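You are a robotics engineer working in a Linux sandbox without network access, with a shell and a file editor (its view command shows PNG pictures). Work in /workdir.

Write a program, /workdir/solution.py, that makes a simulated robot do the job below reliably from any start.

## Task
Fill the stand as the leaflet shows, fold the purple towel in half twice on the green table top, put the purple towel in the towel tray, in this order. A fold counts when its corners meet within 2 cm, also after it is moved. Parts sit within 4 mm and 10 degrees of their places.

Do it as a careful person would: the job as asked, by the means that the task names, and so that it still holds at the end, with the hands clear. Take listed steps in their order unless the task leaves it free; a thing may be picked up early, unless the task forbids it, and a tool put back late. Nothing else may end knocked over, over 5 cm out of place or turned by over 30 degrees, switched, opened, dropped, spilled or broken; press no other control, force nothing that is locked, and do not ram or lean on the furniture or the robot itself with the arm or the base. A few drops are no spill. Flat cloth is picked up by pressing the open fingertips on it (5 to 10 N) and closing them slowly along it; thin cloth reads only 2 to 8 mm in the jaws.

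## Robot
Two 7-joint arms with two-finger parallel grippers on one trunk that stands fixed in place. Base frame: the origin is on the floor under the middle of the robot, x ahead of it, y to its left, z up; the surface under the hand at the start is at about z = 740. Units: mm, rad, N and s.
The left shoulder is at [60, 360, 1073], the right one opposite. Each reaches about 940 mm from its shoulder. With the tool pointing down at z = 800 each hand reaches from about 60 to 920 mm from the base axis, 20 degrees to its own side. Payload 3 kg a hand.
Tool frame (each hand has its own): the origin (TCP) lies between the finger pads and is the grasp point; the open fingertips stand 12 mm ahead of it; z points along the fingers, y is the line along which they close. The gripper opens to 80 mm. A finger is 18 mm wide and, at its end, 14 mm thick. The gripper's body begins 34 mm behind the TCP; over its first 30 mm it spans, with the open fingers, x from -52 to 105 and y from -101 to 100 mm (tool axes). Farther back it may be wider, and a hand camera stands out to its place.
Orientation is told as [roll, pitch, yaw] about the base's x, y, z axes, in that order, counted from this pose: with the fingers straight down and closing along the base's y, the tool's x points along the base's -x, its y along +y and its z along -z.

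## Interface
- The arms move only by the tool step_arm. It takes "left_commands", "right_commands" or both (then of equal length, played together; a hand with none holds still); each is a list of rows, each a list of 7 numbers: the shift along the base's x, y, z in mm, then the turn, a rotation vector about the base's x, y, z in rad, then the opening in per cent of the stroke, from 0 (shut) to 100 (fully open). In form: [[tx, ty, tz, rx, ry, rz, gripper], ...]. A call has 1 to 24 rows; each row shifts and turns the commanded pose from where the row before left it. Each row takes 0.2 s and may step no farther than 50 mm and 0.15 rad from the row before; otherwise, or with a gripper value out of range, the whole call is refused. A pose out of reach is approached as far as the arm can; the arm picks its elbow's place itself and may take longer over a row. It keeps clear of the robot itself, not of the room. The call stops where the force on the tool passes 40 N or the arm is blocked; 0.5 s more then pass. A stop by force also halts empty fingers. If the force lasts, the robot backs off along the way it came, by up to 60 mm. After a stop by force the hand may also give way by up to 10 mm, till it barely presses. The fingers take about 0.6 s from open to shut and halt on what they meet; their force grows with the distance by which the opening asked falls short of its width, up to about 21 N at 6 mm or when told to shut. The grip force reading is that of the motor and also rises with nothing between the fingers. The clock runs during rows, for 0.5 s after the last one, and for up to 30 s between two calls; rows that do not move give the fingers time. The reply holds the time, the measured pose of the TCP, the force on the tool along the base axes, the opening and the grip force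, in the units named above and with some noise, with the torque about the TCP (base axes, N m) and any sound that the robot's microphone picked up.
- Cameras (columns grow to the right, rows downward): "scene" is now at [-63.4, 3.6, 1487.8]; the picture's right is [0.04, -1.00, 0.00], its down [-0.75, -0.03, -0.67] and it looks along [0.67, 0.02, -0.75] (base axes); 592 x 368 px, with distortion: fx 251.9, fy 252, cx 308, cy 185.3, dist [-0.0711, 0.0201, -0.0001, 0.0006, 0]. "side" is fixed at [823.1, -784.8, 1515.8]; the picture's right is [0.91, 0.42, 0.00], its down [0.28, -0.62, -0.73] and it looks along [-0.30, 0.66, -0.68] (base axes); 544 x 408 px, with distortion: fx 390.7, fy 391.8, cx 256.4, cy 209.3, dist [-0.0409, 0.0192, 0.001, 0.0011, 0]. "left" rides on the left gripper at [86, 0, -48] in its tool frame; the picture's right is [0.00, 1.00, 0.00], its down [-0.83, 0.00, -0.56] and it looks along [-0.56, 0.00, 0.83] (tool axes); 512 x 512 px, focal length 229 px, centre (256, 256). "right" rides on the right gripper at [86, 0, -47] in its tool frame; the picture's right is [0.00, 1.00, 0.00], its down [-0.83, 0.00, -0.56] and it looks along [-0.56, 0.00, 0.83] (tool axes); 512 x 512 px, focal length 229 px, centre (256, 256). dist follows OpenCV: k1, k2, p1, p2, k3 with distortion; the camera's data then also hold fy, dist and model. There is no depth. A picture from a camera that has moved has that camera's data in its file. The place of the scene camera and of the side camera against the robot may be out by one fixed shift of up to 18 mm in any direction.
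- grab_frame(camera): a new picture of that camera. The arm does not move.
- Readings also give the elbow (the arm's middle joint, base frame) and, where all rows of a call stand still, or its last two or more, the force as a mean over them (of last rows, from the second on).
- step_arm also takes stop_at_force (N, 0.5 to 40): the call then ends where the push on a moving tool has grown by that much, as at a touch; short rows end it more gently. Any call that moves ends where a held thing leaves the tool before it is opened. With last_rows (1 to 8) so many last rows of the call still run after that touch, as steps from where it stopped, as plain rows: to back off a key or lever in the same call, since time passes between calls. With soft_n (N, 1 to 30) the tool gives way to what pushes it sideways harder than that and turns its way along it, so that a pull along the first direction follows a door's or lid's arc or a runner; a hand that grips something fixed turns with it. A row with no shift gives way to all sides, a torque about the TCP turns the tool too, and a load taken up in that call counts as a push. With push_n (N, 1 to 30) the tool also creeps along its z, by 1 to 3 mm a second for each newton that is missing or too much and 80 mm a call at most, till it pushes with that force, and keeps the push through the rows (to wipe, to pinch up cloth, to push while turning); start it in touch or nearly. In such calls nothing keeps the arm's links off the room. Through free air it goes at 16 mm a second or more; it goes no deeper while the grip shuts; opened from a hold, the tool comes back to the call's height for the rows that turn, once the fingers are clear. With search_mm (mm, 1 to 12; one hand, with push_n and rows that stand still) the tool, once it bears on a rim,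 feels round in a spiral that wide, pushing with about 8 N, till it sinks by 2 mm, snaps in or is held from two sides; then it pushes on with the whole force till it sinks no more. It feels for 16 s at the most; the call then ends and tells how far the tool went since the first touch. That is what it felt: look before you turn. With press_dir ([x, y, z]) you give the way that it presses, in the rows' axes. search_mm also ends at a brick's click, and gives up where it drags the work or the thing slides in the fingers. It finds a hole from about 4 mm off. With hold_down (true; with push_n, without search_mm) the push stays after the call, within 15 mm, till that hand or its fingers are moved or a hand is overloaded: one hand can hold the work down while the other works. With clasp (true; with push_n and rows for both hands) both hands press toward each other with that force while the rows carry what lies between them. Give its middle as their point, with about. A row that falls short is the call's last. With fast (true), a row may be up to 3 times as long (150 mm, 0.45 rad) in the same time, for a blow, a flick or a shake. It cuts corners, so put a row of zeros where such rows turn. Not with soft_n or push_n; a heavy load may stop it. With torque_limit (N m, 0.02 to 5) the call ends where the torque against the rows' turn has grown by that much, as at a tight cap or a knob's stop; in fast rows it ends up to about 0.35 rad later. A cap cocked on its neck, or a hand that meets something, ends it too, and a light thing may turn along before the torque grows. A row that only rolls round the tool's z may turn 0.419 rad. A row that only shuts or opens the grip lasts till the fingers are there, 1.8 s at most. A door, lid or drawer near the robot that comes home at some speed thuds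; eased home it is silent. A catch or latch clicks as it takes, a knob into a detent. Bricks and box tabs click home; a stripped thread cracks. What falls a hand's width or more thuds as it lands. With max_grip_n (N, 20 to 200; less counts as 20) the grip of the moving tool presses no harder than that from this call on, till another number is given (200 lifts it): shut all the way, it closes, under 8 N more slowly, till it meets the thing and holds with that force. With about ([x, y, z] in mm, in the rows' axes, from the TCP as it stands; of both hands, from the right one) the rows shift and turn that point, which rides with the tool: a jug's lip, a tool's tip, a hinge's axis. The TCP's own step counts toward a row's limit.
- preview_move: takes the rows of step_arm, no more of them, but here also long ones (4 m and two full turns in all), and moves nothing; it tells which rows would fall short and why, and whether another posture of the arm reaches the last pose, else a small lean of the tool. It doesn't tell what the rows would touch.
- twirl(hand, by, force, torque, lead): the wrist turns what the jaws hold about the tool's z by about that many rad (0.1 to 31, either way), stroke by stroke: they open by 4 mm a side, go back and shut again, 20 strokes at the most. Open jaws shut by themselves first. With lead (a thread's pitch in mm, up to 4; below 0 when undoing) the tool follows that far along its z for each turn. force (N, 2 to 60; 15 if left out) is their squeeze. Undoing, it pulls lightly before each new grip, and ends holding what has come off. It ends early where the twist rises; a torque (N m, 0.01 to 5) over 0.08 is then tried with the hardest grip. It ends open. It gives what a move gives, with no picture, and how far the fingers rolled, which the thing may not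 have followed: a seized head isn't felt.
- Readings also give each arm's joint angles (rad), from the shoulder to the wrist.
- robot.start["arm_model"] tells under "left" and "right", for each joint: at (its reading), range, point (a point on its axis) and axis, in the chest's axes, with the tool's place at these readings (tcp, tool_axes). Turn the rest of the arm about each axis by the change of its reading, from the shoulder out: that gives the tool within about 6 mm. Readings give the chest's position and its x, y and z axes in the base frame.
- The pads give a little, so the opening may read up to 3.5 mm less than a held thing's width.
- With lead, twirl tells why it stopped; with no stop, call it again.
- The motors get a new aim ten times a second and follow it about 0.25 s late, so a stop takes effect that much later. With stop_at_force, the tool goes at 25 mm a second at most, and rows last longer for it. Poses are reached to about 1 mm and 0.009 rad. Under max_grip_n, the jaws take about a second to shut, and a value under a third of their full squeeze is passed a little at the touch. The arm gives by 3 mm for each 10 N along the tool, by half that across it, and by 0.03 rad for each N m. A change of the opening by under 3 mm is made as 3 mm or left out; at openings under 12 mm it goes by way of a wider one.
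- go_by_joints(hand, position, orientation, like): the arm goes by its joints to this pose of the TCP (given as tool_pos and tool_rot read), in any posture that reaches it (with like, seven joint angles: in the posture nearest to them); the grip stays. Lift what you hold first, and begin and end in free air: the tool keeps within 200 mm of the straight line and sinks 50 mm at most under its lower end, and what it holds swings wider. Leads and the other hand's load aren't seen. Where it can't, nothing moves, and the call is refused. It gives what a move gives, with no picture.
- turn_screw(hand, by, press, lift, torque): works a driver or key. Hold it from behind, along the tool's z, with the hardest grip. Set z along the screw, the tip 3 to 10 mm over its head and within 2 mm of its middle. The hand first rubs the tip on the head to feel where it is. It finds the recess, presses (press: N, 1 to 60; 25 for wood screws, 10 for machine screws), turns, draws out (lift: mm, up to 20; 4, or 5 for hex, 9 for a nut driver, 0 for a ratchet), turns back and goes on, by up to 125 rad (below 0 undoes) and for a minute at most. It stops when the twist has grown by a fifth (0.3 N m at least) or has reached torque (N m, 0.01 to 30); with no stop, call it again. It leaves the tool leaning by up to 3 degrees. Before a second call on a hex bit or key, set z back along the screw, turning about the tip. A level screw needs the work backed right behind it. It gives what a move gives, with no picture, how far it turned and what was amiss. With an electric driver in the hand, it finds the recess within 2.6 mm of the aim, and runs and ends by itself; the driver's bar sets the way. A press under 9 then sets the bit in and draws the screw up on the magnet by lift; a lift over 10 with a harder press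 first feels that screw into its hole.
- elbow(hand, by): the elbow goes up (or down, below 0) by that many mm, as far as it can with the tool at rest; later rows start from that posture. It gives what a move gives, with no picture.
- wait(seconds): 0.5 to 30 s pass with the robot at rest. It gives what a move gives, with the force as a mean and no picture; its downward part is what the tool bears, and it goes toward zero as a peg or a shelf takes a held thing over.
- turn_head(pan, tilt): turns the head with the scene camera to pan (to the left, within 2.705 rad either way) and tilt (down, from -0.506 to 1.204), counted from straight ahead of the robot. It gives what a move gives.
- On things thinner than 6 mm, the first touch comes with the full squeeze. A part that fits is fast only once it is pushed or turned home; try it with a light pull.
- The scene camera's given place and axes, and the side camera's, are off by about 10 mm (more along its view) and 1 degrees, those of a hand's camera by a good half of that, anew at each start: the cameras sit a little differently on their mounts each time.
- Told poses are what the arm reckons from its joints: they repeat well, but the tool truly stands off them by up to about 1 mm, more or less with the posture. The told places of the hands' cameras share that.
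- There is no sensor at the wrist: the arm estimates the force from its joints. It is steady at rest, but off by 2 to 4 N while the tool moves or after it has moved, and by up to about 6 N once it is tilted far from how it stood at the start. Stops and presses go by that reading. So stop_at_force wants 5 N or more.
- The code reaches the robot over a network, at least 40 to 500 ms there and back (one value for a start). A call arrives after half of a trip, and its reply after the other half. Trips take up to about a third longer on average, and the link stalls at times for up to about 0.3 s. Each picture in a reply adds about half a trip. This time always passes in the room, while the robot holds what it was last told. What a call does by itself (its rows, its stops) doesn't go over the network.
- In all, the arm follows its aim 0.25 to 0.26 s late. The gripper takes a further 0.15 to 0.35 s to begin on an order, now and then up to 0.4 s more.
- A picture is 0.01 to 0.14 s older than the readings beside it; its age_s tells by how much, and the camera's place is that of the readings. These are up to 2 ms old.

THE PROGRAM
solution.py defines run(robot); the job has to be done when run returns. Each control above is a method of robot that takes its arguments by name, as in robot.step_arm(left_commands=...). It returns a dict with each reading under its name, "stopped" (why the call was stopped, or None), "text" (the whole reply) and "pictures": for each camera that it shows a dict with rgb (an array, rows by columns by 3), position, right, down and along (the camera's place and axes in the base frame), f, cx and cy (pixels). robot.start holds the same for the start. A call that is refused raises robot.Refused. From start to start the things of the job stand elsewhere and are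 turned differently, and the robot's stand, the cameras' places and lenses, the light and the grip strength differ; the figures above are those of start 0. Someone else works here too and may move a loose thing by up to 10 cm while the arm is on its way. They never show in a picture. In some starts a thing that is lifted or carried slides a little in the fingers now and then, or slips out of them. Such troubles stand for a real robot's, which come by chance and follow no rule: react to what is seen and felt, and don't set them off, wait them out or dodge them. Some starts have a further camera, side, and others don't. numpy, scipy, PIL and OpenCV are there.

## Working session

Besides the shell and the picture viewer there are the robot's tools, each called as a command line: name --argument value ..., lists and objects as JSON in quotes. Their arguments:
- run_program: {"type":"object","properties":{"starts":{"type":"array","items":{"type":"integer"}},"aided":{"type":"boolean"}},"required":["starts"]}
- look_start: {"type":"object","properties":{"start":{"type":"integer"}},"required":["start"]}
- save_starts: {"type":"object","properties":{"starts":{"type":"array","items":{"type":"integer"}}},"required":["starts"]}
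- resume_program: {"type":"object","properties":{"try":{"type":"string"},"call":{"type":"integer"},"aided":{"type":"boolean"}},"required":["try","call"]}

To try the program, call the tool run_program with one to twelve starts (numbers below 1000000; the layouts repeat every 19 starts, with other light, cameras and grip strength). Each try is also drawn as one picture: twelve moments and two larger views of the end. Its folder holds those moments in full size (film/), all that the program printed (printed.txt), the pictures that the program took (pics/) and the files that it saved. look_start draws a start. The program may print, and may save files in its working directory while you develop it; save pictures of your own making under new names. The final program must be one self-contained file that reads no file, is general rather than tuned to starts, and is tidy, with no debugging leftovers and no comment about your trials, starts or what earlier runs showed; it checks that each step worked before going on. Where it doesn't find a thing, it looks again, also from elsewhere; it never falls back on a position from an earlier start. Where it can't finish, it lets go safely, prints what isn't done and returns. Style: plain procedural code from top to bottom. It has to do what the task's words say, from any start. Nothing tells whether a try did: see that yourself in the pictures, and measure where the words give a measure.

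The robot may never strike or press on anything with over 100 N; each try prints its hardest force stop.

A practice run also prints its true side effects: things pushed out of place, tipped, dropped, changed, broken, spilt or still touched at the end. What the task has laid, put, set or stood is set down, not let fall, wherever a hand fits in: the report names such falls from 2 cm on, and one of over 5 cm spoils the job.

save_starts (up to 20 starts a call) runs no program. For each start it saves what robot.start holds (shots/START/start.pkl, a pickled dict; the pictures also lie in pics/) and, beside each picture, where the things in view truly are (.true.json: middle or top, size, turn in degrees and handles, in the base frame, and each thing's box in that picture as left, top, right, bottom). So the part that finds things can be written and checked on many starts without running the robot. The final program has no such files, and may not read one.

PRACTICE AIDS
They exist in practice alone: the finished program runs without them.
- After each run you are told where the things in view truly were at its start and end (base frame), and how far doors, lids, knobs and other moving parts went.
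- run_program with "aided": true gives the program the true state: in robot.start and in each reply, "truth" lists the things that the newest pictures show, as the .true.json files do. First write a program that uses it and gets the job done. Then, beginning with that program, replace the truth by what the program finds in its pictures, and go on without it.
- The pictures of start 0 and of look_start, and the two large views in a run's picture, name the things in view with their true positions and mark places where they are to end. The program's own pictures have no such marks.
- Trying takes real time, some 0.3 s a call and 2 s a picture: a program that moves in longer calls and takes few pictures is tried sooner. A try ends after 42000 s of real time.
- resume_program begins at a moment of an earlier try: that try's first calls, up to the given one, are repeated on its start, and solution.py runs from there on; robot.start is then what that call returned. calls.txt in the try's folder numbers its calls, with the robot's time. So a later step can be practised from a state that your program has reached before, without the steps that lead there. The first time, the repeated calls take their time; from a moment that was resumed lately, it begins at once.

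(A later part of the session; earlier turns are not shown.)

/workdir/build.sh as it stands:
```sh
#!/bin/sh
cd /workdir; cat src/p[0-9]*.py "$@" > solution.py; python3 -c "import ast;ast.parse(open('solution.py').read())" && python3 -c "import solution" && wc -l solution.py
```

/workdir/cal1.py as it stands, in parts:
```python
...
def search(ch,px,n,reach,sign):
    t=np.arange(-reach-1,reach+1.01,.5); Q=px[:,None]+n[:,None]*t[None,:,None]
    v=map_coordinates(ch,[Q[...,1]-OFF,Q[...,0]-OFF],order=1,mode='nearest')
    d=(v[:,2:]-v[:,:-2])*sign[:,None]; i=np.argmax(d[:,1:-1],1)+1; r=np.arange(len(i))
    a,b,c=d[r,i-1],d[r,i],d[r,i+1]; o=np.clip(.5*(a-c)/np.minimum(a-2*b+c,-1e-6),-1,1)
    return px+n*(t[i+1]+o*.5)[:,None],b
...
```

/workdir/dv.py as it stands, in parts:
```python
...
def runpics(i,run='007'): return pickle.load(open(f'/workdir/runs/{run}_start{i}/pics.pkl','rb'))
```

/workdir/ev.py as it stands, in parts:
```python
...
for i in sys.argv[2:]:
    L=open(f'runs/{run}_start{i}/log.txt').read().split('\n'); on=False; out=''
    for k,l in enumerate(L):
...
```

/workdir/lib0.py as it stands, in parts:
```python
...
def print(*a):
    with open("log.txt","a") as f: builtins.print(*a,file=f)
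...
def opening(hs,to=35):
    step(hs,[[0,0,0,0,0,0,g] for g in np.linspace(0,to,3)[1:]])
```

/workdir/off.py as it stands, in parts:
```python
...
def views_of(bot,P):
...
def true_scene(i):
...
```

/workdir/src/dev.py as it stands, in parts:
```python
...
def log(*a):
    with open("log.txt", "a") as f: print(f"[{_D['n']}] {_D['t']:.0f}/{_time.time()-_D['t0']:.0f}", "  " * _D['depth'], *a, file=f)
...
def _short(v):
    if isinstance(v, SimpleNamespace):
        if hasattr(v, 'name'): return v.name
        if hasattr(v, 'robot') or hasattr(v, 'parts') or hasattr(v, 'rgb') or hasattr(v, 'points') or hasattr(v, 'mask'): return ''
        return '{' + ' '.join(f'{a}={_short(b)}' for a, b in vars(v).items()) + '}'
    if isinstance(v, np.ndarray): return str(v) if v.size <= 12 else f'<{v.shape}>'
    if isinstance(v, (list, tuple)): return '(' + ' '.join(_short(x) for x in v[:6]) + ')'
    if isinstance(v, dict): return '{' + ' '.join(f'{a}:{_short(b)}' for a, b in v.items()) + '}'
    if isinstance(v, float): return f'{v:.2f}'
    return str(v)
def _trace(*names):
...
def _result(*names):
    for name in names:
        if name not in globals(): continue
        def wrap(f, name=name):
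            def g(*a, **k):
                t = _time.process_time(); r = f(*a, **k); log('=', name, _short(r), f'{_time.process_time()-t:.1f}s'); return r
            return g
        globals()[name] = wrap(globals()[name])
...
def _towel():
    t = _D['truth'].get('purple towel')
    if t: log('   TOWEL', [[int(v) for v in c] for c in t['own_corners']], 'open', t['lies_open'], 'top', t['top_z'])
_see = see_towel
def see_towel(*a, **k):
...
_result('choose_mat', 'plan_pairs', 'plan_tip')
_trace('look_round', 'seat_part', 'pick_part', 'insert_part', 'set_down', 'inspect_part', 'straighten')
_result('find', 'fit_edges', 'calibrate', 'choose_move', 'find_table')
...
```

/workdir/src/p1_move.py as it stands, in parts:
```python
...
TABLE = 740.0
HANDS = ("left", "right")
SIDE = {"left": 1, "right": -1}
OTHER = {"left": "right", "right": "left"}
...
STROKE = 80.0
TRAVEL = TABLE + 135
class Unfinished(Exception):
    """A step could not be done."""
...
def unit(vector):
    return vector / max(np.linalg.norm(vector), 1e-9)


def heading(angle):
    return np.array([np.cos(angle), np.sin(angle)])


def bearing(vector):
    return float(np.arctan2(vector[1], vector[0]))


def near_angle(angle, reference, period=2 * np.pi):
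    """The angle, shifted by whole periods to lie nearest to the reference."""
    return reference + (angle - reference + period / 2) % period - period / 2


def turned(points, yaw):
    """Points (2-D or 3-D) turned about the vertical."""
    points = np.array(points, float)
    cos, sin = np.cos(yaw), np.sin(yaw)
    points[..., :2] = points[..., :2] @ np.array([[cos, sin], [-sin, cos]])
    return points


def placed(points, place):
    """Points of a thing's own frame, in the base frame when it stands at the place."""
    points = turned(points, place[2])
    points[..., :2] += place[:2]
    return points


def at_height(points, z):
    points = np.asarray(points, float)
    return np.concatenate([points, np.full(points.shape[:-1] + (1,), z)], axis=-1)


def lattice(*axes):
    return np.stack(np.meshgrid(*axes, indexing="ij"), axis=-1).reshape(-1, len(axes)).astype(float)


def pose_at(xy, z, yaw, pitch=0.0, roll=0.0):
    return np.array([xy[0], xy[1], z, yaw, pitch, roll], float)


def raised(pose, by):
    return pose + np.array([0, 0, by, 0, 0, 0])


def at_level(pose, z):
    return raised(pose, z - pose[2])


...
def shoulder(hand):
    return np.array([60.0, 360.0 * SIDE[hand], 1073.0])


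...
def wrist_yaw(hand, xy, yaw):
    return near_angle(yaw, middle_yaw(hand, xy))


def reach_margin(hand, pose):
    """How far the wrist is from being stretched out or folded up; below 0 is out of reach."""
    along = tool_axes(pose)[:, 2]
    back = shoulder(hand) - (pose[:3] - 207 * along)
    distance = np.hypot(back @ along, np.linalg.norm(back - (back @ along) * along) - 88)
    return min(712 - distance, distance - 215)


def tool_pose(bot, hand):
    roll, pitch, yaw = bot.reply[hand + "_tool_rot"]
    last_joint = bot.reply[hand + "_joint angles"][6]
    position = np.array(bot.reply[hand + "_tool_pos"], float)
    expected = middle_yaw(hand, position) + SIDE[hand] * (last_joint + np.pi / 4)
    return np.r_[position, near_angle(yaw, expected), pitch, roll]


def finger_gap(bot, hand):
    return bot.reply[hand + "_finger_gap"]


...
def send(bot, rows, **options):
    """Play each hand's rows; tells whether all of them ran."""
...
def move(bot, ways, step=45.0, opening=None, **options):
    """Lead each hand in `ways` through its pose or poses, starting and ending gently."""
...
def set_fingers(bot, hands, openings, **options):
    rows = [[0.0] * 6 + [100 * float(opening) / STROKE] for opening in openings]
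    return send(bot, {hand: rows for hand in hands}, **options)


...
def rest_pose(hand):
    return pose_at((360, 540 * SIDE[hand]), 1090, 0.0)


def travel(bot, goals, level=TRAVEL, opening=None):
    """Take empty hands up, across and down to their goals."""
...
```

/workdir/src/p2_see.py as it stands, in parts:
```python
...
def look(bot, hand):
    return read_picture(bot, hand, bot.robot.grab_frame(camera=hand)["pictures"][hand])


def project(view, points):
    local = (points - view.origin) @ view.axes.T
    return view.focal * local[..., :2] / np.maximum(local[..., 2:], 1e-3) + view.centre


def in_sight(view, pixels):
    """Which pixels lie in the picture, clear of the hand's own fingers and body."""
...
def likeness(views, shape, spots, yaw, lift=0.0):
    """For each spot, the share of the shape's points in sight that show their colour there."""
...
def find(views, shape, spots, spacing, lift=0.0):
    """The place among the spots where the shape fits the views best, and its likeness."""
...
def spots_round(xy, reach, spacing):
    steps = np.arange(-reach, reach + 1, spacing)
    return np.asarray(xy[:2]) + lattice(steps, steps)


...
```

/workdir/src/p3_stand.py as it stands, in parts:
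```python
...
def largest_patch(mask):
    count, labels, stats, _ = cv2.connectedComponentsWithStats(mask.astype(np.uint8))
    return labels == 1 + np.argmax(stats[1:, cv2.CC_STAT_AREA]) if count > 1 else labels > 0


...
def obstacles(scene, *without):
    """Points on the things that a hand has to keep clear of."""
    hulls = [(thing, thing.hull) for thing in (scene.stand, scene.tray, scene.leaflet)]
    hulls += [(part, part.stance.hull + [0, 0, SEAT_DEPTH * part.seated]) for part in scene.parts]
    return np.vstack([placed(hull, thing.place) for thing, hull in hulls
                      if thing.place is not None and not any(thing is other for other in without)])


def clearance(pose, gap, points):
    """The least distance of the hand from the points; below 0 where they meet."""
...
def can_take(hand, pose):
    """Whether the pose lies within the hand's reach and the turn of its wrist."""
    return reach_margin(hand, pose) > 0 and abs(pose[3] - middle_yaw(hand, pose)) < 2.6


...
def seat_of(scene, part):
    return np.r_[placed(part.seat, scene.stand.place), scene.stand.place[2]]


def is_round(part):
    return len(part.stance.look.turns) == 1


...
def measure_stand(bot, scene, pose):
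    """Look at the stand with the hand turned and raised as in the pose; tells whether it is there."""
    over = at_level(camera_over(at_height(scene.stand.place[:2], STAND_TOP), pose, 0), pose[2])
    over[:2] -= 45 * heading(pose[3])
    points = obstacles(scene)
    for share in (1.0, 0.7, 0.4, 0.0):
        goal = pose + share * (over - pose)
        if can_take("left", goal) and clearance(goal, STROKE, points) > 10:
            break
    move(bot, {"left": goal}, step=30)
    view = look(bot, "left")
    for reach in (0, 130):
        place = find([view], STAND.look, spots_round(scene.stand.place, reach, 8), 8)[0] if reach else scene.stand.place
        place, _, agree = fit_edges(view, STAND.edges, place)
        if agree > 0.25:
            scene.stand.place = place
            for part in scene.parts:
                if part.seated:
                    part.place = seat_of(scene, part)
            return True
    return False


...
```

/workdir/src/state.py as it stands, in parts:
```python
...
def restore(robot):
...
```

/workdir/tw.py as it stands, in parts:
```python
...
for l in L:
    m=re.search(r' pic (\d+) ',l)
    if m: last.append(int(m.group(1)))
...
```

```bash
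cd /workdir
cp -r src src_old && cat > src/p4_spread.py <<'E'
# ---------------------------------------------------------------- seeing the towel

TOWEL_LENGTH, TOWEL_WIDTH = 457.0, 274.0
DIAGONAL = float(np.hypot(TOWEL_LENGTH, TOWEL_WIDTH))
CELL = 2.0
SPACING = 3.0


def sample(view, layer, points):
    """A layer of the view toward the points; not a number where they are out of sight."""
    pixels = project(view, points)
    values = map_coordinates(layer, [pixels[..., 1], pixels[..., 0]], order=1, mode="nearest")
    return np.where(in_sight(view, pixels), values, np.nan)


def even_outline(points):
    """A closed line as evenly spaced points, counterclockwise."""
    points = gaussian_filter1d(points, 1.0, axis=0, mode="wrap")
    points = points if cv2.contourArea(points.astype(np.float32), True) > 0 else points[::-1]
    points = np.vstack([points, points[:1]])
    lengths = np.r_[0, np.cumsum(np.linalg.norm(np.diff(points, axis=0), axis=1))]
    marks = np.arange(0, lengths[-1], SPACING)
    return np.c_[np.interp(marks, lengths, points[:, 0]), np.interp(marks, lengths, points[:, 1])]


def fit_line(points):
    """The direction of the best line, from the first point to the last, and the scatter about it."""
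    _, spread, directions = np.linalg.svd(points - points.mean(axis=0))
    return directions[0] * np.sign(directions[0] @ (points[-1] - points[0])), spread[1] / np.sqrt(len(points))


def outline_corners(outline, cloth):
    """Where the outline juts out: the tip, its angle and legs, the way inward and how unlike a flat corner it is."""
    back, ahead = np.roll(outline, 12, axis=0) - outline, np.roll(outline, -12, axis=0) - outline
    angles = (np.arctan2(back[:, 1], back[:, 0]) - np.arctan2(ahead[:, 1], ahead[:, 0])) % (2 * np.pi)
    corners = []
    for index in np.flatnonzero((angles == minimum_filter1d(angles, 21, mode="wrap")) & (angles < 2.4)):
        legs, scatter = zip(*(fit_line(np.take(outline, index + way * np.arange(3, 24), axis=0, mode="wrap"))
                              for way in (1, -1)))
        near = cloth[np.linalg.norm(cloth - outline[index], axis=1) < 60]
        corners.append(SimpleNamespace(tip=outline[index], angle=angles[index], legs=legs,
                                       inward=unit(near.mean(axis=0) - outline[index]),
                                       flaw=abs(legs[0] @ legs[1]) / 0.3 + max(scatter) / 3))
    return corners


def towel_shape(scene, views, z=TABLE + 4):
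    """What the views show of the towel from above, at this height; None where they show none."""
    (x0, y0), (x1, y1) = scene.table
    xs, ys = np.arange(x0 - 40, x1, CELL), np.arange(y0, y1, CELL)
    cells = lattice(xs, ys).reshape(len(xs), len(ys), 2)
    tint = np.fmin.reduce([sample(view, view.tone[..., :2].min(axis=2), at_height(cells, z)) for view in views])
    patch = binary_fill_holes(largest_patch(tint > 0.24))
    if patch.sum() * CELL ** 2 < 5000:
        return None
    fine = cv2.resize(patch.astype(np.uint8) * 255, None, fx=4, fy=4, interpolation=cv2.INTER_LINEAR) > 127
    border = max(cv2.findContours(fine.astype(np.uint8), cv2.RETR_EXTERNAL, cv2.CHAIN_APPROX_NONE)[0], key=len)
    outline = even_outline(cells[0, 0] + CELL * (border[::4, 0, ::-1] - 1.5) / 4)
    cloth = cells[patch]
    place, half = best_rectangle(outline)
    return SimpleNamespace(views=views, outline=outline, cloth=cloth, middle=cloth.mean(axis=0), place=place,
                           size=2 * half, area=len(cloth) * CELL ** 2, corners=outline_corners(outline, cloth),
                           whole=np.isfinite(tint[binary_dilation(patch)]).all())


def best_rectangle(outline):
    """The rectangle that fits the outline: its place, with y along its length, and its half sizes."""
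    middle, sizes, degrees = cv2.minAreaRect(outline.astype(np.float32))
    yaw = near_angle(np.radians(degrees) + (np.pi / 2 if sizes[0] > sizes[1] else 0), 0.0, np.pi)
    fit = least_squares(lambda v: np.max(np.abs(turned(outline - v[:2], -v[2])) - v[3:], axis=1),
                        [*middle, yaw, min(sizes) / 2, max(sizes) / 2], loss="soft_l1", x_scale=[1, 1, 0.01, 1, 1])
    return fit.x[:3], fit.x[3:]


def raggedness(towel):
    """How far the outline and its rectangle lie from each other at the worst."""
    local, half = turned(towel.outline - towel.place[:2], -towel.place[2]), towel.size / 2
    at_corners = np.linalg.norm(local - lattice([-1, 1], [-1, 1])[:, None] * half, axis=2).min(axis=1)
    return max(np.abs(np.max(np.abs(local) - half, axis=1)).max(), at_corners.max())


def lies_flat(towel):
    return np.abs(towel.size - (TOWEL_WIDTH, TOWEL_LENGTH)).max() < 10 and raggedness(towel) < 12


def edge_share(towel, start, end):
    """The share of the line between two points along which an edge of the cloth shows."""
    across = np.arange(-20, 21, 2.0)[:, None] * heading(bearing(end - start) + np.pi / 2)
    probes = at_height(np.linspace(start, end, 36)[3:-3, None] + across, TABLE + 8)
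    values = np.array([sample(view, view.tone[..., 2], probes) for view in towel.views])
    return np.mean(np.any(np.abs(values[..., 2:] - values[..., :-2]) > 0.07, axis=(0, 2)))


def within_reach(hand, pose):
    """The pose, shifted toward the shoulder or away from it as far as the arm needs."""
    for _ in range(40):
        outward = pose[:2] - shoulder(hand)[:2]
        if reach_margin(hand, pose) < 10:
            pose = shifted(pose, 10 * unit(outward) * np.sign(400 - np.linalg.norm(outward)))
    return pose


def see_towel(bot, scene, z=TABLE + 4):
    """Look at the towel from above with both hands."""
    views = []
    for shift in (0, 0, -120, 120):
        middle = scene.towel[:, :2].mean(axis=0) if len(scene.towel) else np.array([520.0, -50.0])
        spots = {hand: middle + (60 + shift, 170 * SIDE[hand]) for hand in HANDS}
        travel(bot, {hand: within_reach(hand, pose_at(spots[hand], 1110, 0.0, 0.3)) for hand in HANDS}, opening=STROKE)
        views += [look(bot, hand) for hand in HANDS]
        towel = towel_shape(scene, views, z)
        scene.towel = at_height(towel.cloth[::40], TABLE + 10) if towel else np.zeros((0, 3))
        if towel and towel.whole:
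            follow_furnishings(scene, views)
            return towel
    raise Unfinished("the towel was not found")


def follow_furnishings(scene, views):
    """Note where the views show that the tray or the stand has been moved."""
    for thing in (scene.tray, scene.stand):
        if likeness(views, thing.look, thing.place[None, :2], thing.place[2])[0] < 0.7:
            place, score = find(views, thing.look, spots_round(thing.place, 120, 10), 10)
            if score > 0.8:
                note_place(scene, thing, place)


# ---------------------------------------------------------------- handling cloth

LAYER = 5.0
TOUCH = TABLE + 15
PINCH_GAP = 42.0
HEM = PINCH_GAP / 2 + 10
INSET = 22.0
DRAG = 55.0


def holding(bot):
    """The hands that have cloth between their shut fingers."""
    return [hand for hand in HANDS if not bot.opening[hand] and finger_gap(bot, hand) > 1.2]


def pinch(bot, poses, gap=PINCH_GAP):
    """Press the open fingertips on the cloth and close them along it."""
    if travel(bot, {hand: raised(pose, 25) for hand, pose in poses.items()}, opening=gap):
        move(bot, poses, step=5, stop_at_force=7, max_grip_n=200)
        set_fingers(bot, poses, [gap] * 5, push_n=8)
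        set_fingers(bot, poses, [*np.arange(gap - 3.6, 5, -3.6), 0], push_n=8)
        set_fingers(bot, poses, [0])


def take_hold(bot, scene, poses, inward):
    """Pinch with each hand, going farther inward where it gets no cloth; tells whether all hold some."""
    points = obstacles(scene)
    for deeper, wider, turn in ((0, 0, 0.0), (10, 8, 0.0), (22, 16, 0.5)):
        tries = {hand: shifted(pose, deeper * inward[hand]) + [0, 0, 0, turn * SIDE[hand], 0, 0]
                 for hand, pose in poses.items() if hand not in holding(bot)}
        if tries and hands_fit(tries, points, 5, PINCH_GAP + wider):
            pinch(bot, tries, PINCH_GAP + wider)
            move(bot, {hand: raised(tool_pose(bot, hand), 15) for hand in tries})
    return set(poses) <= set(holding(bot))


def release(bot, hands, forward=np.zeros(2), gap=PINCH_GAP):
    """Open the fingers, with the rear one staying in place, and lift them off the cloth."""
    shift = forward * (gap / 2 - 4) / 4
    send(bot, {hand: [[*map(float, shift), 0, 0, 0, 0, 100 * (4 + (gap + 4) * share) / STROKE]
                      for share in (0.25, 0.5, 0.75, 1.0)] for hand in hands})
    poses = {hand: tool_pose(bot, hand) for hand in hands}
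    move(bot, {hand: [raised(pose, 20), at_level(pose, max(pose[2] + 20, TRAVEL))] for hand, pose in poses.items()},
         step=30)


def drape_way(end, forward, hang):
    """The poses that lay cloth, which hangs this far down from the hand, by drawing it forward to the end."""
    run = hang + DRAG - (end[2] - TABLE)
    stations = ((run + 50, hang + 20), (run, hang), (run - 60, hang - 25), (run - 110, hang - 60))
    return [at_level(shifted(end, -back * forward), TABLE + height) for back, height in stations] + [end]


def edge_poses(mat, across, span, z):
    """Both hands on a line along the mat, closing across it, with their cameras outward."""
    return {hand: pose_at(placed((across, SIDE[hand] * span / 2), mat), z, mat[2] - SIDE[hand] * np.pi / 2)
            for hand in HANDS}


def hands_fit(poses, points, room, gap=PINCH_GAP):
    return all(can_take(hand, pose) and clearance(pose, gap, points) > room for hand, pose in poses.items())


def choose_mat(scene, near_length, far_length):
    """The place for a towel of these lengths along its near and its far side, with y along them."""
    points = obstacles(scene)
    plan_view = points[np.unique(np.round(points[:, :2] / 12), axis=0, return_index=True)[1], :2]
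    half = TOWEL_WIDTH / 2
    corners = np.array([(-half, near_length / 2), (-half, -near_length / 2), (half, far_length / 2), (half, -far_length / 2)])
    front = scene.table[0, 0]

    def rate(spots, yaw):
        local = turned(plan_view, -yaw) - turned(spots, -yaw)[:, None]
        length = (near_length + far_length) / 2 + (far_length - near_length) * local[..., 0] / TOWEL_WIDTH
        room = np.maximum(np.abs(local[..., 0]) - half, np.abs(local[..., 1]) - length / 2).min(axis=1)
        room = np.minimum(room, spots[:, 0] + turned(corners, yaw)[:, 0].min() - front)
        worth = np.minimum(room, 35) - 20 * abs(yaw) - 0.03 * np.linalg.norm(spots - (front + 190, 0), axis=1)
        return [(value, np.r_[spot, yaw]) for value, spot in zip(worth, spots)]

    def workable(mat):
        lines = (HEM - half, 0, half - HEM) if near_length == far_length else (HEM - half,)
        return all(hands_fit(edge_poses(mat, across, near_length - 2 * INSET, TOUCH), points, 12) for across in lines)

    def best(options):
        return next((mat for _, mat in sorted(options, key=lambda option: -option[0])[:1500] if workable(mat)), None)

    spots = lattice(np.arange(front + 130, 760, 15), np.arange(-210, 211, 15))
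    rough = best([option for yaw in np.radians(np.arange(-30, 31, 10)) for option in rate(spots, yaw)])
    if rough is None:
        raise Unfinished("there is no room to spread the towel")
    return best([option for turn in (-0.09, 0, 0.09) for option in rate(spots_round(rough, 24, 3), rough[2] + turn)])


# ---------------------------------------------------------------- spreading the towel

def span_of(bot):
    return np.linalg.norm(tool_pose(bot, "left")[:3] - tool_pose(bot, "right")[:3])


def lay_between_hands(bot, mat, lead, longest):
    """Draw the towel taut between both hands, hanging free, and lay it down forward (lead 1) or backward (-1)."""
    forward, hang, across = lead * heading(mat[2]), TOWEL_WIDTH - HEM + 12, lead * (TOWEL_WIDTH / 2 - HEM)

    def ways(span):
        return {hand: [within_reach(hand, pose) for pose in drape_way(end, forward, hang)]
                for hand, end in edge_poses(mat, across, span, TOUCH + 3).items()}

    def starts(span):
        return {hand: way[0] for hand, way in ways(span).items()}

    poses = {hand: tool_pose(bot, hand) for hand in HANDS}
    move(bot, {hand: [at_level((3 * poses[hand] + start) / 4, max(poses[hand][2], TABLE + 170)), start]
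               for hand, start in starts(min(span_of(bot), longest) - 8).items()}, step=30)
    taut = len(holding(bot)) < 2 or not move(bot, starts(longest), step=2.5, stop_at_force=6)
    move(bot, ways(span_of(bot) - 8 * taut), step=22)
    release(bot, HANDS, forward)


def corner_pose(scene, hand, spot, yaw, turns=(0, 0.3, -0.3, 0.6, -0.6)):
    """A pose to pinch at the spot with about this yaw that keeps clear of other things; None if there is none."""
    points = obstacles(scene)
    tries = [pose_at(spot, TOUCH, wrist_yaw(hand, spot, yaw + turn), lean) for lean in (0.0, 0.3) for turn in turns]
    return next((pose for pose in tries if hands_fit({hand: pose}, points, 10)), None)


def tip_pose(scene, hand, corner):
    """A pose to pinch across a corner, if it can be with the camera toward the tip."""
    return corner_pose(scene, hand, corner.tip + 40 * corner.inward, bearing(corner.inward),
                       (0, 0.4, -0.4, 0.8, -0.8, np.pi, np.pi + 0.5, np.pi - 0.5))


def plan_edges(scene, towel):
    """Pairs of corners that look like the ends of a long edge, the best first, with the poses to pinch them."""
    plans = []
    for right, left in permutations(towel.corners, 2):
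        chord = left.tip - right.tip
        distance, along = np.linalg.norm(chord), unit(chord)
        flat = [corner for corner, way in ((right, along), (left, -along))
                if corner.flaw < 1.4 and max(leg @ way for leg in corner.legs) > 0.97]
        if not (flat and along[1] > 0.55 and -75 < distance - TOWEL_LENGTH < 25):
            continue
        forward = turned(along, -np.pi / 2)
        lead = -np.sign(flat[0].inward @ forward)
        corners, poses = {"left": left, "right": right}, {}
        for hand, corner in corners.items():
            square = -SIDE[hand] * INSET * along - lead * HEM * forward
            spot = corner.tip + (square if corner.flaw < 1.4 else 40 * corner.inward)
            poses[hand] = corner_pose(scene, hand, spot, bearing(-SIDE[hand] * along))
        if all(pose is not None for pose in poses.values()):
            worth = 3 * edge_share(towel, right.tip, left.tip) + len(flat) - abs(distance - TOWEL_LENGTH) / 60
            plans.append(SimpleNamespace(worth=worth, poses=poses, lead=lead,
                                         inward={hand: corner.inward for hand, corner in corners.items()}))
    return sorted(plans, key=lambda plan: -plan.worth)


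def take_corner(bot, scene, towel):
    """Pinch the likeliest true corner with one hand; returns that hand, or None."""
    for corner in sorted(towel.corners, key=lambda c: 70 * c.angle + 30 * min(c.flaw, 2)
                         - np.linalg.norm(c.tip - towel.middle)):
        for hand in HANDS if corner.tip[1] > 60 else HANDS[::-1]:
            pose = tip_pose(scene, hand, corner)
            if pose is not None:
                travel(bot, {OTHER[hand]: rest_pose(OTHER[hand])})
                return hand if take_hold(bot, scene, {hand: pose}, {hand: corner.inward}) else None
    raise Unfinished("no corner of the towel is in reach")


def take_lowest_tip(bot, scene, mat, hand):
    """Hang the towel from the hand, trail its lowest tip onto the table and pinch that with the other hand."""
    other, now = OTHER[hand], tool_pose(bot, hand)
    forward = SIDE[hand] * heading(mat[2] + np.pi / 2)
    end = pose_at(mat[:2] + 130 * forward, TABLE + 290, mat[2] - SIDE[hand] * np.pi / 2)
    way = np.array(drape_way(end, forward, DIAGONAL - 25))
    way += within_reach(hand, way[0]) - way[0]
    move(bot, {hand: [raised(now, 80), at_level((now + way[0]) / 2, TABLE + 400), way[0]]}, step=30)
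    move(bot, {hand: way[1:]}, step=22)
    over_tip = pose_at(way[-1, :2] - 280 * forward, TABLE + 220, wrist_yaw(other, mat, end[3] + np.pi))
    if hand not in holding(bot) or not travel(bot, {other: within_reach(other, over_tip)}, opening=STROKE):
        return False
    lying = towel_shape(scene, [look(bot, other)], TABLE + 8)
    tips = [corner for corner in lying.corners if (way[-1, :2] - corner.tip) @ forward > 60] if lying else []
    for corner in sorted(tips, key=lambda corner: corner.tip @ forward + 25 * corner.angle):
        pose = tip_pose(scene, other, corner)
        if pose is not None:
            return take_hold(bot, scene, {other: pose}, {other: corner.inward})
    return False


def give_up_hold(bot):
    """Lower what the hands still hold onto the table and open them."""
    for hand in HANDS:
        if not bot.opening[hand]:
            if hand in holding(bot):
                move(bot, {hand: at_level(tool_pose(bot, hand), TABLE + 50)}, step=25)
            release(bot, [hand])


def spread_towel(bot, scene):
    """Lift and lay the towel by its corners until it lies flat.

    Held by two opposite corners it comes to lie folded along the diagonal, which shows the ends of a long edge.
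    Held by those it comes to lie open.
    """
    best_area, idle = 0.0, 0
    for _ in range(14):
        towel = see_towel(bot, scene)
        if lies_flat(towel):
            return towel
        idle = 0 if towel.area > 1.05 * best_area else idle + 1
        best_area = max(best_area, towel.area)
        plans = plan_edges(scene, towel) if idle < 3 else []
        if plans:
            mat = choose_mat(scene, TOWEL_LENGTH, TOWEL_LENGTH)
            if take_hold(bot, scene, plans[0].poses, plans[0].inward):
                lay_between_hands(bot, mat, plans[0].lead, TOWEL_LENGTH - 2 * INSET)
        else:
            mat, best_area = choose_mat(scene, DIAGONAL, DIAGONAL - 140), 0.0
            hand = take_corner(bot, scene, towel)
            if hand and take_lowest_tip(bot, scene, mat, hand):
                lay_between_hands(bot, mat, -1, DIAGONAL - 70)
        give_up_hold(bot)
        scene.towel = at_height(mat[None, :2], TABLE)
    raise Unfinished("the towel could not be spread")


E
cat > src/p5_fold.py <<'E'
# ---------------------------------------------------------------- folding the towel

def lift_and_lay(bot, ends, forward, hang):
    """Lift the pinched middle until both halves hang side by side, and lay them down one on the other."""
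    ways = {hand: drape_way(end, forward, hang) for hand, end in ends.items()}
    move(bot, {hand: [at_level(tool_pose(bot, hand), way[0][2]), way[0]] for hand, way in ways.items()}, step=25)
    move(bot, {hand: way[1:] for hand, way in ways.items()}, step=20)
    held = len(holding(bot)) == len(ends)
    release(bot, ends, forward)
    return held


def fold_lengthwise(bot, scene, towel):
    """Bring the long edges together."""
    mat, span = choose_mat(scene, TOWEL_LENGTH, TOWEL_LENGTH), towel.size[1] - 2 * INSET
    pinch(bot, edge_poses(towel.place, 7, span, TOUCH))
    if len(holding(bot)) < 2:
        return False
    ends = edge_poses(mat, 15 - TOWEL_WIDTH / 4, span, TABLE + 28)
    return lift_and_lay(bot, ends, -heading(mat[2]), TOWEL_WIDTH / 2 - 7)


def fold_crosswise(bot, scene, strip, offset=12):
    """Bring the ends of the strip together."""
    forward = heading(strip.place[2] + np.pi / 2)
    pinch(bot, {"right": pose_at(strip.place[:2] - offset * forward, TOUCH + LAYER, strip.place[2])}, 50)
    if not holding(bot):
        return False
    end = pose_at(strip.place[:2] + (TOWEL_LENGTH / 4 - 15) * forward, TABLE + 38, strip.place[2])
    return lift_and_lay(bot, {"right": end}, forward, TOWEL_LENGTH / 2 - 10)


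E
python3 - <<'E'
s=open('/workdir/src/p1_move.py').read()
s=s.replace('''def at_level(pose, z):''','''def shifted(pose, by):
    return pose + np.r_[by, 0, 0, 0, 0]


def at_level(pose, z):''')
open('/workdir/src/p1_move.py','w').write(s)
s=open('/workdir/src/p3_stand.py').read()
s=s.replace('''            scene.stand.place = place
            for part in scene.parts:
                if part.seated:
                    part.place = seat_of(scene, part)
            return True''','''            note_place(scene, scene.stand, place)
            return True''')
s=s.replace('''def is_round(part):''','''def note_place(scene, thing, place):
    """Note a thing's new place; the parts in the stand go with it."""
    thing.place = place
    for part in scene.parts:
        if part.seated:
            part.place = seat_of(scene, part)


def is_round(part):''')
open('/workdir/src/p3_stand.py','w').write(s)
s=open('/workdir/src/dev.py').read()
a=s.index("_see = see_towel"); b=s.index("_trace('look_round'")
s=s[:a]+'''_shape = towel_shape
def towel_shape(*a, **k):
    r = _shape(*a, **k); _towel()
    if r:
        log('   seen', round(r.area), [(c.tip.round().astype(int).tolist(), round(float(c.angle), 1), round(float(c.flaw), 1)) for c in r.corners])
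        log('   rect', r.place, r.size, round(float(raggedness(r)), 1))
    return r
_trace('spread_towel', 'pinch', 'take_hold', 'lay_between_hands', 'take_corner', 'take_lowest_tip', 'release', 'fold_lengthwise', 'fold_crosswise', 'carry_to_tray')
_result('choose_mat', 'plan_edges', 'edge_share', 'note_place')
'''+s[b:]
s=s.replace("or hasattr(v, 'mask')","or hasattr(v, 'cloth')")
open('/workdir/src/dev.py','w').write(s)
E
cat > t2.py <<'E'
from off import *
for i in range(19):
    bot,scene=true_scene(i); t0=time.time()
    for p in scene.parts: p.place,p.seated=seat_of(scene,p),True
    out=[]
    for L in ((457,457),(533,393)):
        try:
            m=choose_mat(scene,*L); pts=obstacles(scene); room=(np.abs(turned(pts[:,:2]-m[:2],-m[2]))-np.array([274,457])/2).max(axis=1).min()
            out.append(f'{m[:2]} {np.degrees(m[2]):.0f} room {room:.0f} front {m[0]-137-scene.table[0,0]:.0f}')
        except Unfinished: out.append('NONE')
    print(i,*out,round(time.time()-t0,1),sep=' | ')
E
python3 t2.py
cat > t7.py <<'E'
from off import *
import re
run=sys.argv[1]
for i in map(int,sys.argv[2:]):
    P=runpics(i,run); L=open(f'runs/{run}_start{i}/log.txt').read().split('\n')
    bot,scene=true_scene(i%19); last=[]
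    for p in scene.parts: p.place,p.seated=seat_of(scene,p),True
    for l in L:
        m=re.search(r' pic (\d+) ',l)
        if m: last.append(int(m.group(1)))
        if 'TOWEL' in l:
            C=np.array(eval(l[l.index('[['):l.index(']]')+2]))[:,:2]; V=views_of(bot,[P[k] for k in last[-2:]]); t0=time.time(); tw=towel_shape(scene,V); last=[]
            if not tw: continue
            near=lambda p:f"{np.linalg.norm(C-p,axis=1).argmin()}@{np.linalg.norm(C-p,axis=1).min():.0f}"
            print(i,l.split()[0],'open',l.split('open')[1].split()[0],' '.join(f"{near(c.tip)}({c.angle:.1f},{c.flaw:.1f})" for c in tw.corners),'|',[(near(p.poses['left'][:2]),near(p.poses['right'][:2]),round(float(p.worth),1)) for p in plan_edges(scene,tw)],[round(float(likeness(V,t.look,t.place[None,:2],t.place[2])[0]),2) for t in (scene.tray,scene.stand)],f'{time.time()-t0:.1f}s')
E
python3 t7.py 009 0 2 10
```

```text
0 | [545. -18.] 0 room 36 front 53 | [545.  -3.] 0 room 21 front 53 | 0.3
1 | [569.   6.] 35 room -17 front 227 | [416. 144.] -10 room 0 front 74 | 3.3
2 | [545.   0.] 0 room 51 front 53 | [545.   0.] 0 room 51 front 53 | 0.2
3 | [495.   0.] 0 room 69 front 53 | [495.   0.] 0 room 69 front 53 | 0.3
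4 | [495.   0.] 0 room 43 front 53 | [495.   0.] 0 room 43 front 53 | 0.3
5 | [613. -21.] 15 room 9 front 71 | [595.   0.] 0 room 16 front 53 | 0.7
6 | [545. 168.] 0 room 36 front 53 | [533. 174.] 0 room 42 front 41 | 0.2
7 | [433. -60.] 20 room 10 front 41 | [430. -39.] 0 room -2 front 38 | 2.8
8 | [567. -60.] 0 room 36 front 125 | [495.   0.] 0 room 6 front 53 | 0.6
9 | [495.   0.] 0 room 38 front 53 | [495.   0.] 0 room 38 front 53 | 0.2
10 | [395.   0.] 0 room 13 front 53 | [761. -63.] 15 room 27 front 419 | 0.4
11 | [ 710. -174.] 10 room -44 front 368 | [416. 132.] -5 room 23 front 74 | 3.9
12 | [515. -45.] 0 room 35 front 23 | [527. -57.] 0 room 47 front 35 | 0.8
13 | [445. -33.] 0 room 84 front 53 | [445.   0.] 0 room 51 front 53 | 1.2
14 | [495.   0.] 0 room 62 front 53 | [495.   0.] 0 room 62 front 53 | 0.4
15 | [495. -33.] 0 room 74 front 53 | [495.   0.] 0 room 43 front 53 | 1.0
16 | [495.   0.] 0 room 92 front 53 | [495.   0.] 0 room 92 front 53 | 0.3
17 | [459. -54.] 0 room 12 front 17 | [459. -33.] 0 room -9 front 17 | 0.5
18 | [536. -84.] -5 room 21 front 44 | [530. -39.] 0 room 8 front 38 | 1.6
0 [147] open 0.27 3@46(1.6,2.9) 1@20(1.4,4.0) 2@9(1.1,2.8) 2@172(2.0,2.6) 3@143(1.6,1.4) | [] [1.0, 0.87] 0.3s
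0 [162] open 0.39 0@69(2.3,3.2) 0@5(1.7,2.4) 1@86(2.2,2.0) 2@10(0.6,3.2) | [] [0.95, 0.91] 0.1s
0 [179] open 0.41 2@106(2.1,1.0) 2@5(1.6,0.5) 1@51(1.9,2.8) 0@57(1.8,1.6) 0@137(2.4,2.4) | [('0@22', '2@42', 3.2), ('0@44', '2@43', 3.0)] [0.94, 0.9] 0.1s
0 [192] open 0.58 2@11(1.5,2.5) 0@85(1.8,0.9) 0@4(1.7,1.3) 1@21(1.8,3.7) 3@4(1.7,0.2) | [('0@42', '3@42', 4.7), ('0@71', '2@33', 4.0), ('0@115', '3@42', 2.2)] [0.95, 0.91] 0.3s
0 [209] open 0.44 0@10(1.2,3.7) 1@66(2.3,2.1) 3@8(1.8,0.6) 2@17(2.1,1.3) | [('3@46', '0@41', 1.8)] [0.96, 0.91] 0.3s
0 [223] open 0.39 0@25(1.2,3.7) 1@14(2.2,2.0) 2@7(1.0,2.1) 3@113(1.5,1.0) | [('3@78', '0@36', 4.0)] [0.96, 0.91] 0.3s
0 [237] open 0.39 3@176(2.3,4.2) 0@6(1.5,4.3) 1@5(1.7,0.4) 2@8(1.2,1.7) 3@110(1.8,1.1) | [('3@74', '0@44', 3.7)] [0.96, 0.92] 0.3s
0 [251] open 0.31 2@82(1.9,0.9) 2@54(1.7,2.6) 1@77(2.3,4.6) 0@8(1.7,3.7) | [('0@46', '2@49', 2.6)] [0.95, 0.9] 0.3s
0 [268] open 0.38 0@43(2.0,1.1) 1@5(1.7,0.5) 2@10(1.4,2.5) | [] [0.98, 0.91] 0.2s
0 [281] open 0.45 2@4(1.4,3.1) 0@64(1.7,0.8) 1@40(2.3,3.6) | [] [0.96, 0.82] 0.2s
0 [294] open 0.64 3@4(1.7,0.2) 2@3(1.4,2.2) 0@59(2.0,1.7) 0@5(1.7,0.9) 1@31(2.4,3.1) 1@29(2.4,3.8) | [('0@43', '3@42', 4.2), ('0@53', '3@41', 2.5)] [0.94, 0.83] 0.2s
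0 [306] open 0.65 2@4(1.5,2.2) 0@58(2.1,1.9) 0@4(1.6,1.1) 1@32(2.4,3.2) 1@29(2.3,3.7) 3@5(1.8,0.4) | [('0@41', '3@43', 4.1), ('0@52', '3@43', 2.4)] [0.96, 0.82] 0.2s
2 [116] open 0.26 0@17(1.9,1.7) 1@21(1.8,2.3) 2@4(0.8,2.7) 2@145(1.8,2.4) 0@143(1.6,1.8) 0@49(2.1,4.0) | [] [1.0, 0.9] 0.1s
2 [131] open 0.39 0@5(1.8,4.8) 1@5(1.3,1.6) 1@98(1.9,0.9) 3@9(2.3,4.5) 2@4(1.5,2.0) 3@148(1.5,4.0) | [] [1.0, 0.95] 0.1s
2 [145] open 0.98 0@5(1.6,0.3) 1@4(1.7,0.5) 2@19(2.2,1.1) 3@3(1.8,0.3) | [('3@41', '0@43', 4.9), ('2@21', '1@40', 4.5)] [1.0, 0.95] 0.2s
2 [158] open 0.98 0@5(1.7,0.3) 1@37(2.2,2.4) 2@11(2.0,0.9) 3@4(1.8,0.2) | [('3@42', '0@43', 4.9), ('2@27', '1@16', 3.1)] [1.0, 0.93] 0.2s
2 [171] open 0.96 0@5(1.6,0.4) 1@43(1.9,1.9) 2@18(2.0,0.9) 3@5(1.7,0.3) | [('3@43', '0@43', 4.9), ('2@22', '1@7', 2.1)] [1.0, 0.94] 0.2s
2 [188] open 0.36 2@4(1.0,3.5) 3@3(1.9,4.4) 1@15(1.2,2.2) 0@47(1.6,3.2) 0@5(1.7,2.7) | [] [1.0, 0.94] 0.2s
2 [202] open 0.38 0@105(1.6,0.6) 1@11(1.9,3.5) 3@30(2.4,3.9) 2@6(0.8,2.6) | [] [1.0, 0.94] 0.1s
2 [220] open 0.35 2@3(1.6,1.0) 2@63(2.3,2.1) 1@81(1.8,0.9) 0@47(1.6,3.6) 0@4(1.7,3.0) 3@51(2.3,4.2) | [('0@40', '2@40', 3.2)] [1.0, 0.94] 0.1s
2 [236] open 0.42 1@55(2.2,4.4) 0@6(1.5,1.9) 0@68(2.2,1.5) 2@3(1.7,0.6) 2@76(2.2,1.4) 3@62(2.0,1.4) | [('2@40', '0@59', 2.8), ('2@40', '0@44', 2.2)] [1.0, 0.94] 0.1s
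2 [250] open 0.66 1@3(1.7,0.5) 0@4(1.7,0.2) 2@2(1.6,3.1) 3@4(1.8,4.2) | [('2@41', '1@40', 2.5)] [1.0, 0.94] 0.1s
2 [266] open 0.39 2@91(1.7,0.5) 3@22(1.6,0.5) 0@4(0.7,3.5) | [('0@44', '3@16', 3.8), ('0@44', '2@60', 3.7)] [1.0, 0.94] 0.1s
2 [285] open 0.41 0@5(1.0,2.8) 1@5(2.4,4.3) 2@67(1.9,2.5) 3@34(1.9,0.6) | [] [1.0, 0.94] 0.1s
10 [124] open 0.26 1@24(1.9,3.1) 2@7(1.1,4.0) 2@152(1.8,1.9) 0@151(1.7,0.4) 0@81(2.1,4.9) 0@8(1.1,2.3) | [] [1.0, 0.95] 0.1s
10 [139] open 0.42 1@117(1.9,0.4) 1@5(1.8,2.6) 0@32(2.3,4.3) 2@2(1.7,0.3) 2@69(2.2,1.7) 3@114(2.4,2.5) | [('2@40', '1@142', 2.6)] [1.0, 0.95] 0.1s
10 [156] open 0.36 2@4(1.1,3.2) 3@66(1.8,2.3) 1@115(1.5,1.8) | [] [0.99, 0.95] 0.1s
10 [175] open 0.45 0@2(1.7,0.3) 1@77(2.0,1.8) 3@113(1.8,1.5) 2@4(1.6,1.6) 0@174(2.3,4.6) | [] [0.99, 0.95] 0.1s
10 [191] open 0.37 2@40(2.4,3.9) 3@94(1.9,0.5) 2@126(2.2,1.8) 0@9(0.9,3.3) | [] [0.98, 0.96] 0.1s
10 [204] open 0.4 3@3(1.8,0.7) 2@62(1.4,1.8) 2@5(2.2,3.8) 0@3(0.9,2.6) | [] [1.0, 0.96] 0.1s
10 [217] open 0.38 3@2(1.8,1.8) 2@3(1.7,1.0) 2@75(1.9,1.8) 1@123(2.3,4.1) 0@5(1.4,4.1) | [] [1.0, 0.96] 0.1s
10 [230] open 0.35 3@2(1.8,0.4) 2@10(0.9,3.1) 2@72(2.1,3.9) 1@110(2.4,4.4) 0@3(1.1,3.3) | [('0@41', '3@40', 2.8)] [0.98, 0.96] 0.1s
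10 [243] open 0.36 3@3(1.7,0.4) 2@1(1.4,1.4) 2@69(2.2,2.3) 1@113(2.4,4.2) 0@3(0.7,3.2) | [('0@40', '3@40', 3.6)] [0.98, 0.96] 0.1s
10 [259] open 0.43 2@49(2.0,3.5) 2@84(1.8,1.2) 1@2(1.8,0.2) 0@5(0.8,3.5) 3@3(1.8,0.2) | [] [1.0, 0.96] 0.1s
10 [275] open 0.47 1@81(2.3,4.4) 0@8(1.5,4.0) 1@122(2.1,4.2) 2@4(1.7,0.6) | [] [0.97, 0.96] 0.1s
10 [289] open 0.68 0@2(2.1,1.7) 3@199(2.1,1.8) 2@6(1.0,2.5) 1@10(2.2,2.5) | [] [0.9, 0.96] 0.1s
```

```bash
cd /workdir && python3 - <<'E'
s=open('/workdir/src/p4_spread.py').read()
s=s.replace("mat[2] - SIDE[hand] * np.pi / 2)\n            for hand in HANDS}","mat[2] - SIDE[hand] * np.pi / 2, LEAN)\n            for hand in HANDS}")
s=s.replace("DRAG = 55.0\n","DRAG = 55.0\nLEAN = 0.28\n")
s=s.replace("for lean in (0.0, 0.3) for turn in turns]","for turn in turns for lean in (LEAN, 0.0)]")
open('/workdir/src/p4_spread.py','w').write(s)
E
python3 t2.py
cat > src/exp.py <<'E'

def _pics(bot, hands):
    for h in hands: look(bot, h)
    _towel()

def dev_run(robot):
    bot, scene = restore(robot)
    scene.towel = np.array([[545., 0, 745]])
    towel = see_towel(bot, scene)
    plans = plan_edges(scene, towel)
    mat = choose_mat(scene, TOWEL_LENGTH, TOWEL_LENGTH)
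    if take_hold(bot, scene, plans[0].poses, plans[0].inward):
        lay_between_hands(bot, mat, plans[0].lead, TOWEL_LENGTH - 2 * INSET)
    give_up_hold(bot)
    towel = see_towel(bot, scene)
    fold_lengthwise(bot, scene, towel)
    strip = see_towel(bot, scene, TABLE + 7)
    fold_crosswise(bot, scene, strip)
    packet = see_towel(bot, scene, TABLE + 12)
E
./build.sh src/dev.py src/state.py src/exp.py
```

```text
0 | [545. -18.] 0 room 36 front 53 | [545.  -3.] 0 room 21 front 53 | 0.3
1 | [440. 111.] -20 room 18 front 98 | [416. 144.] -10 room 0 front 74 | 1.1
2 | [545.   0.] 0 room 51 front 53 | [545.   0.] 0 room 51 front 53 | 0.2
3 | [495.   0.] 0 room 69 front 53 | [495.   0.] 0 room 69 front 53 | 0.3
4 | [495.   0.] 0 room 43 front 53 | [495.   0.] 0 room 43 front 53 | 0.3
5 | [553. -15.] 0 room 12 front 11 | [595.   0.] 0 room 16 front 53 | 0.6
6 | [545. 168.] 0 room 36 front 53 | [533. 174.] 0 room 42 front 41 | 0.2
7 | [454. -48.] 25 room 5 front 62 | [424. -39.] 0 room 2 front 32 | 3.2
8 | [480. -57.] 0 room 42 front 38 | [495.   0.] 0 room 6 front 53 | 0.9
9 | [495.   0.] 0 room 38 front 53 | [495.   0.] 0 room 38 front 53 | 0.3
10 | [422.   0.] -5 room 18 front 80 | [758. -48.] 15 room 12 front 416 | 0.4
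11 | [425. 126.] 0 room 28 front 83 | [422. 123.] -10 room 8 front 80 | 0.3
12 | [527. -57.] 5 room 50 front 35 | [527. -57.] 0 room 47 front 35 | 1.6
13 | [451. -15.] 0 room 66 front 59 | [445.   0.] 0 room 51 front 53 | 0.8
14 | [495.   0.] 0 room 62 front 53 | [495.   0.] 0 room 62 front 53 | 0.2
15 | [495. -12.] 0 room 54 front 53 | [495.   0.] 0 room 43 front 53 | 0.4
16 | [495.   0.] 0 room 92 front 53 | [495.   0.] 0 room 92 front 53 | 0.2
17 | [459. -54.] 0 room 12 front 17 | [459. -33.] 0 room -9 front 17 | 0.3
18 | [545. -75.] 0 room 35 front 53 | [530. -39.] 0 room 8 front 38 | 0.2
1490 solution.py
```

resume_program --try "009_start2" --call 145 --aided true

```text
start 2: the program ran to its end; ended at 381 s after 56 calls; force stops 0; side effects: none; picture: runs/020_start2/film.png
truly, at the start (base frame, mm): guest stand middle [627.0, 390.0, 751.0], turned 35.0 degrees; guest beaker middle [691.0, 15.0, 778.0], turned -153.0 degrees; small shampoo bottle middle [539.0, 35.0, 778.0], turned -157.0 degrees; small bath foam bottle middle [491.0, 101.0, 778.0], turned -105.0 degrees; small lotion bottle middle [565.0, 182.0, 778.0], turned -109.0 degrees; guest soap middle [444.0, 198.0, 751.0], turned 31.0 degrees; purple towel middle [632.0, -106.0, 763.0], its own corners [[521.0, -160.0, 743.0], [632.0, -199.0, 767.0], [789.0, -146.0, 743.0], [570.0, -166.0, 793.0]], 26% lying open; green table top top [715.0, -100.0, 740.0], turned -90.0 degrees; towel tray top [603.0, -534.0, 744.0], turned -117.0 degrees; towel tray middle [603.0, -534.0, 752.0], turned -117.0 degrees
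truly, at the end (base frame, mm): guest stand middle [628.0, 390.0, 751.0], turned 34.0 degrees; guest beaker middle [593.0, 443.0, 784.0], turned -118.0 degrees; small shampoo bottle middle [597.0, 360.0, 784.0], turned -167.0 degrees; small bath foam bottle middle [633.0, 384.0, 784.0], turned -114.0 degrees; small lotion bottle middle [668.0, 408.0, 784.0], turned -36.0 degrees; guest soap middle [667.0, 336.0, 757.0], turned 34.0 degrees; purple towel middle [545.0, -17.0, 757.0], its own corners [[516.0, -166.0, 743.0], [620.0, -84.0, 765.0], [603.0, -73.0, 743.0], [542.0, -1.0, 743.0]], 27% lying open; green table top top [715.0, -100.0, 740.0], turned -90.0 degrees; towel tray top [603.0, -534.0, 744.0], turned -117.0 degrees; guest stand leaflet middle [912.0, 212.0, 873.0], turned -97.0 degrees
Traceback (most recent call last):
  File "solution.py", line 1453, in run
    try: (globals().get('dev_run') or _run)(_Proxy(robot))
         ~~~~~~~~~~~~~~~~~~~~~~~~~~~~~~~~~~^^^^^^^^^^^^^^^
  File "solution.py", line 1490, in dev_run
    packet = see_towel(bot, scene, TABLE + 12)
  File "solution.py", line 1068, in see_towel
    raise Unfinished("the towel was not found")
<run_path>.Unfinished: the towel was not found
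```

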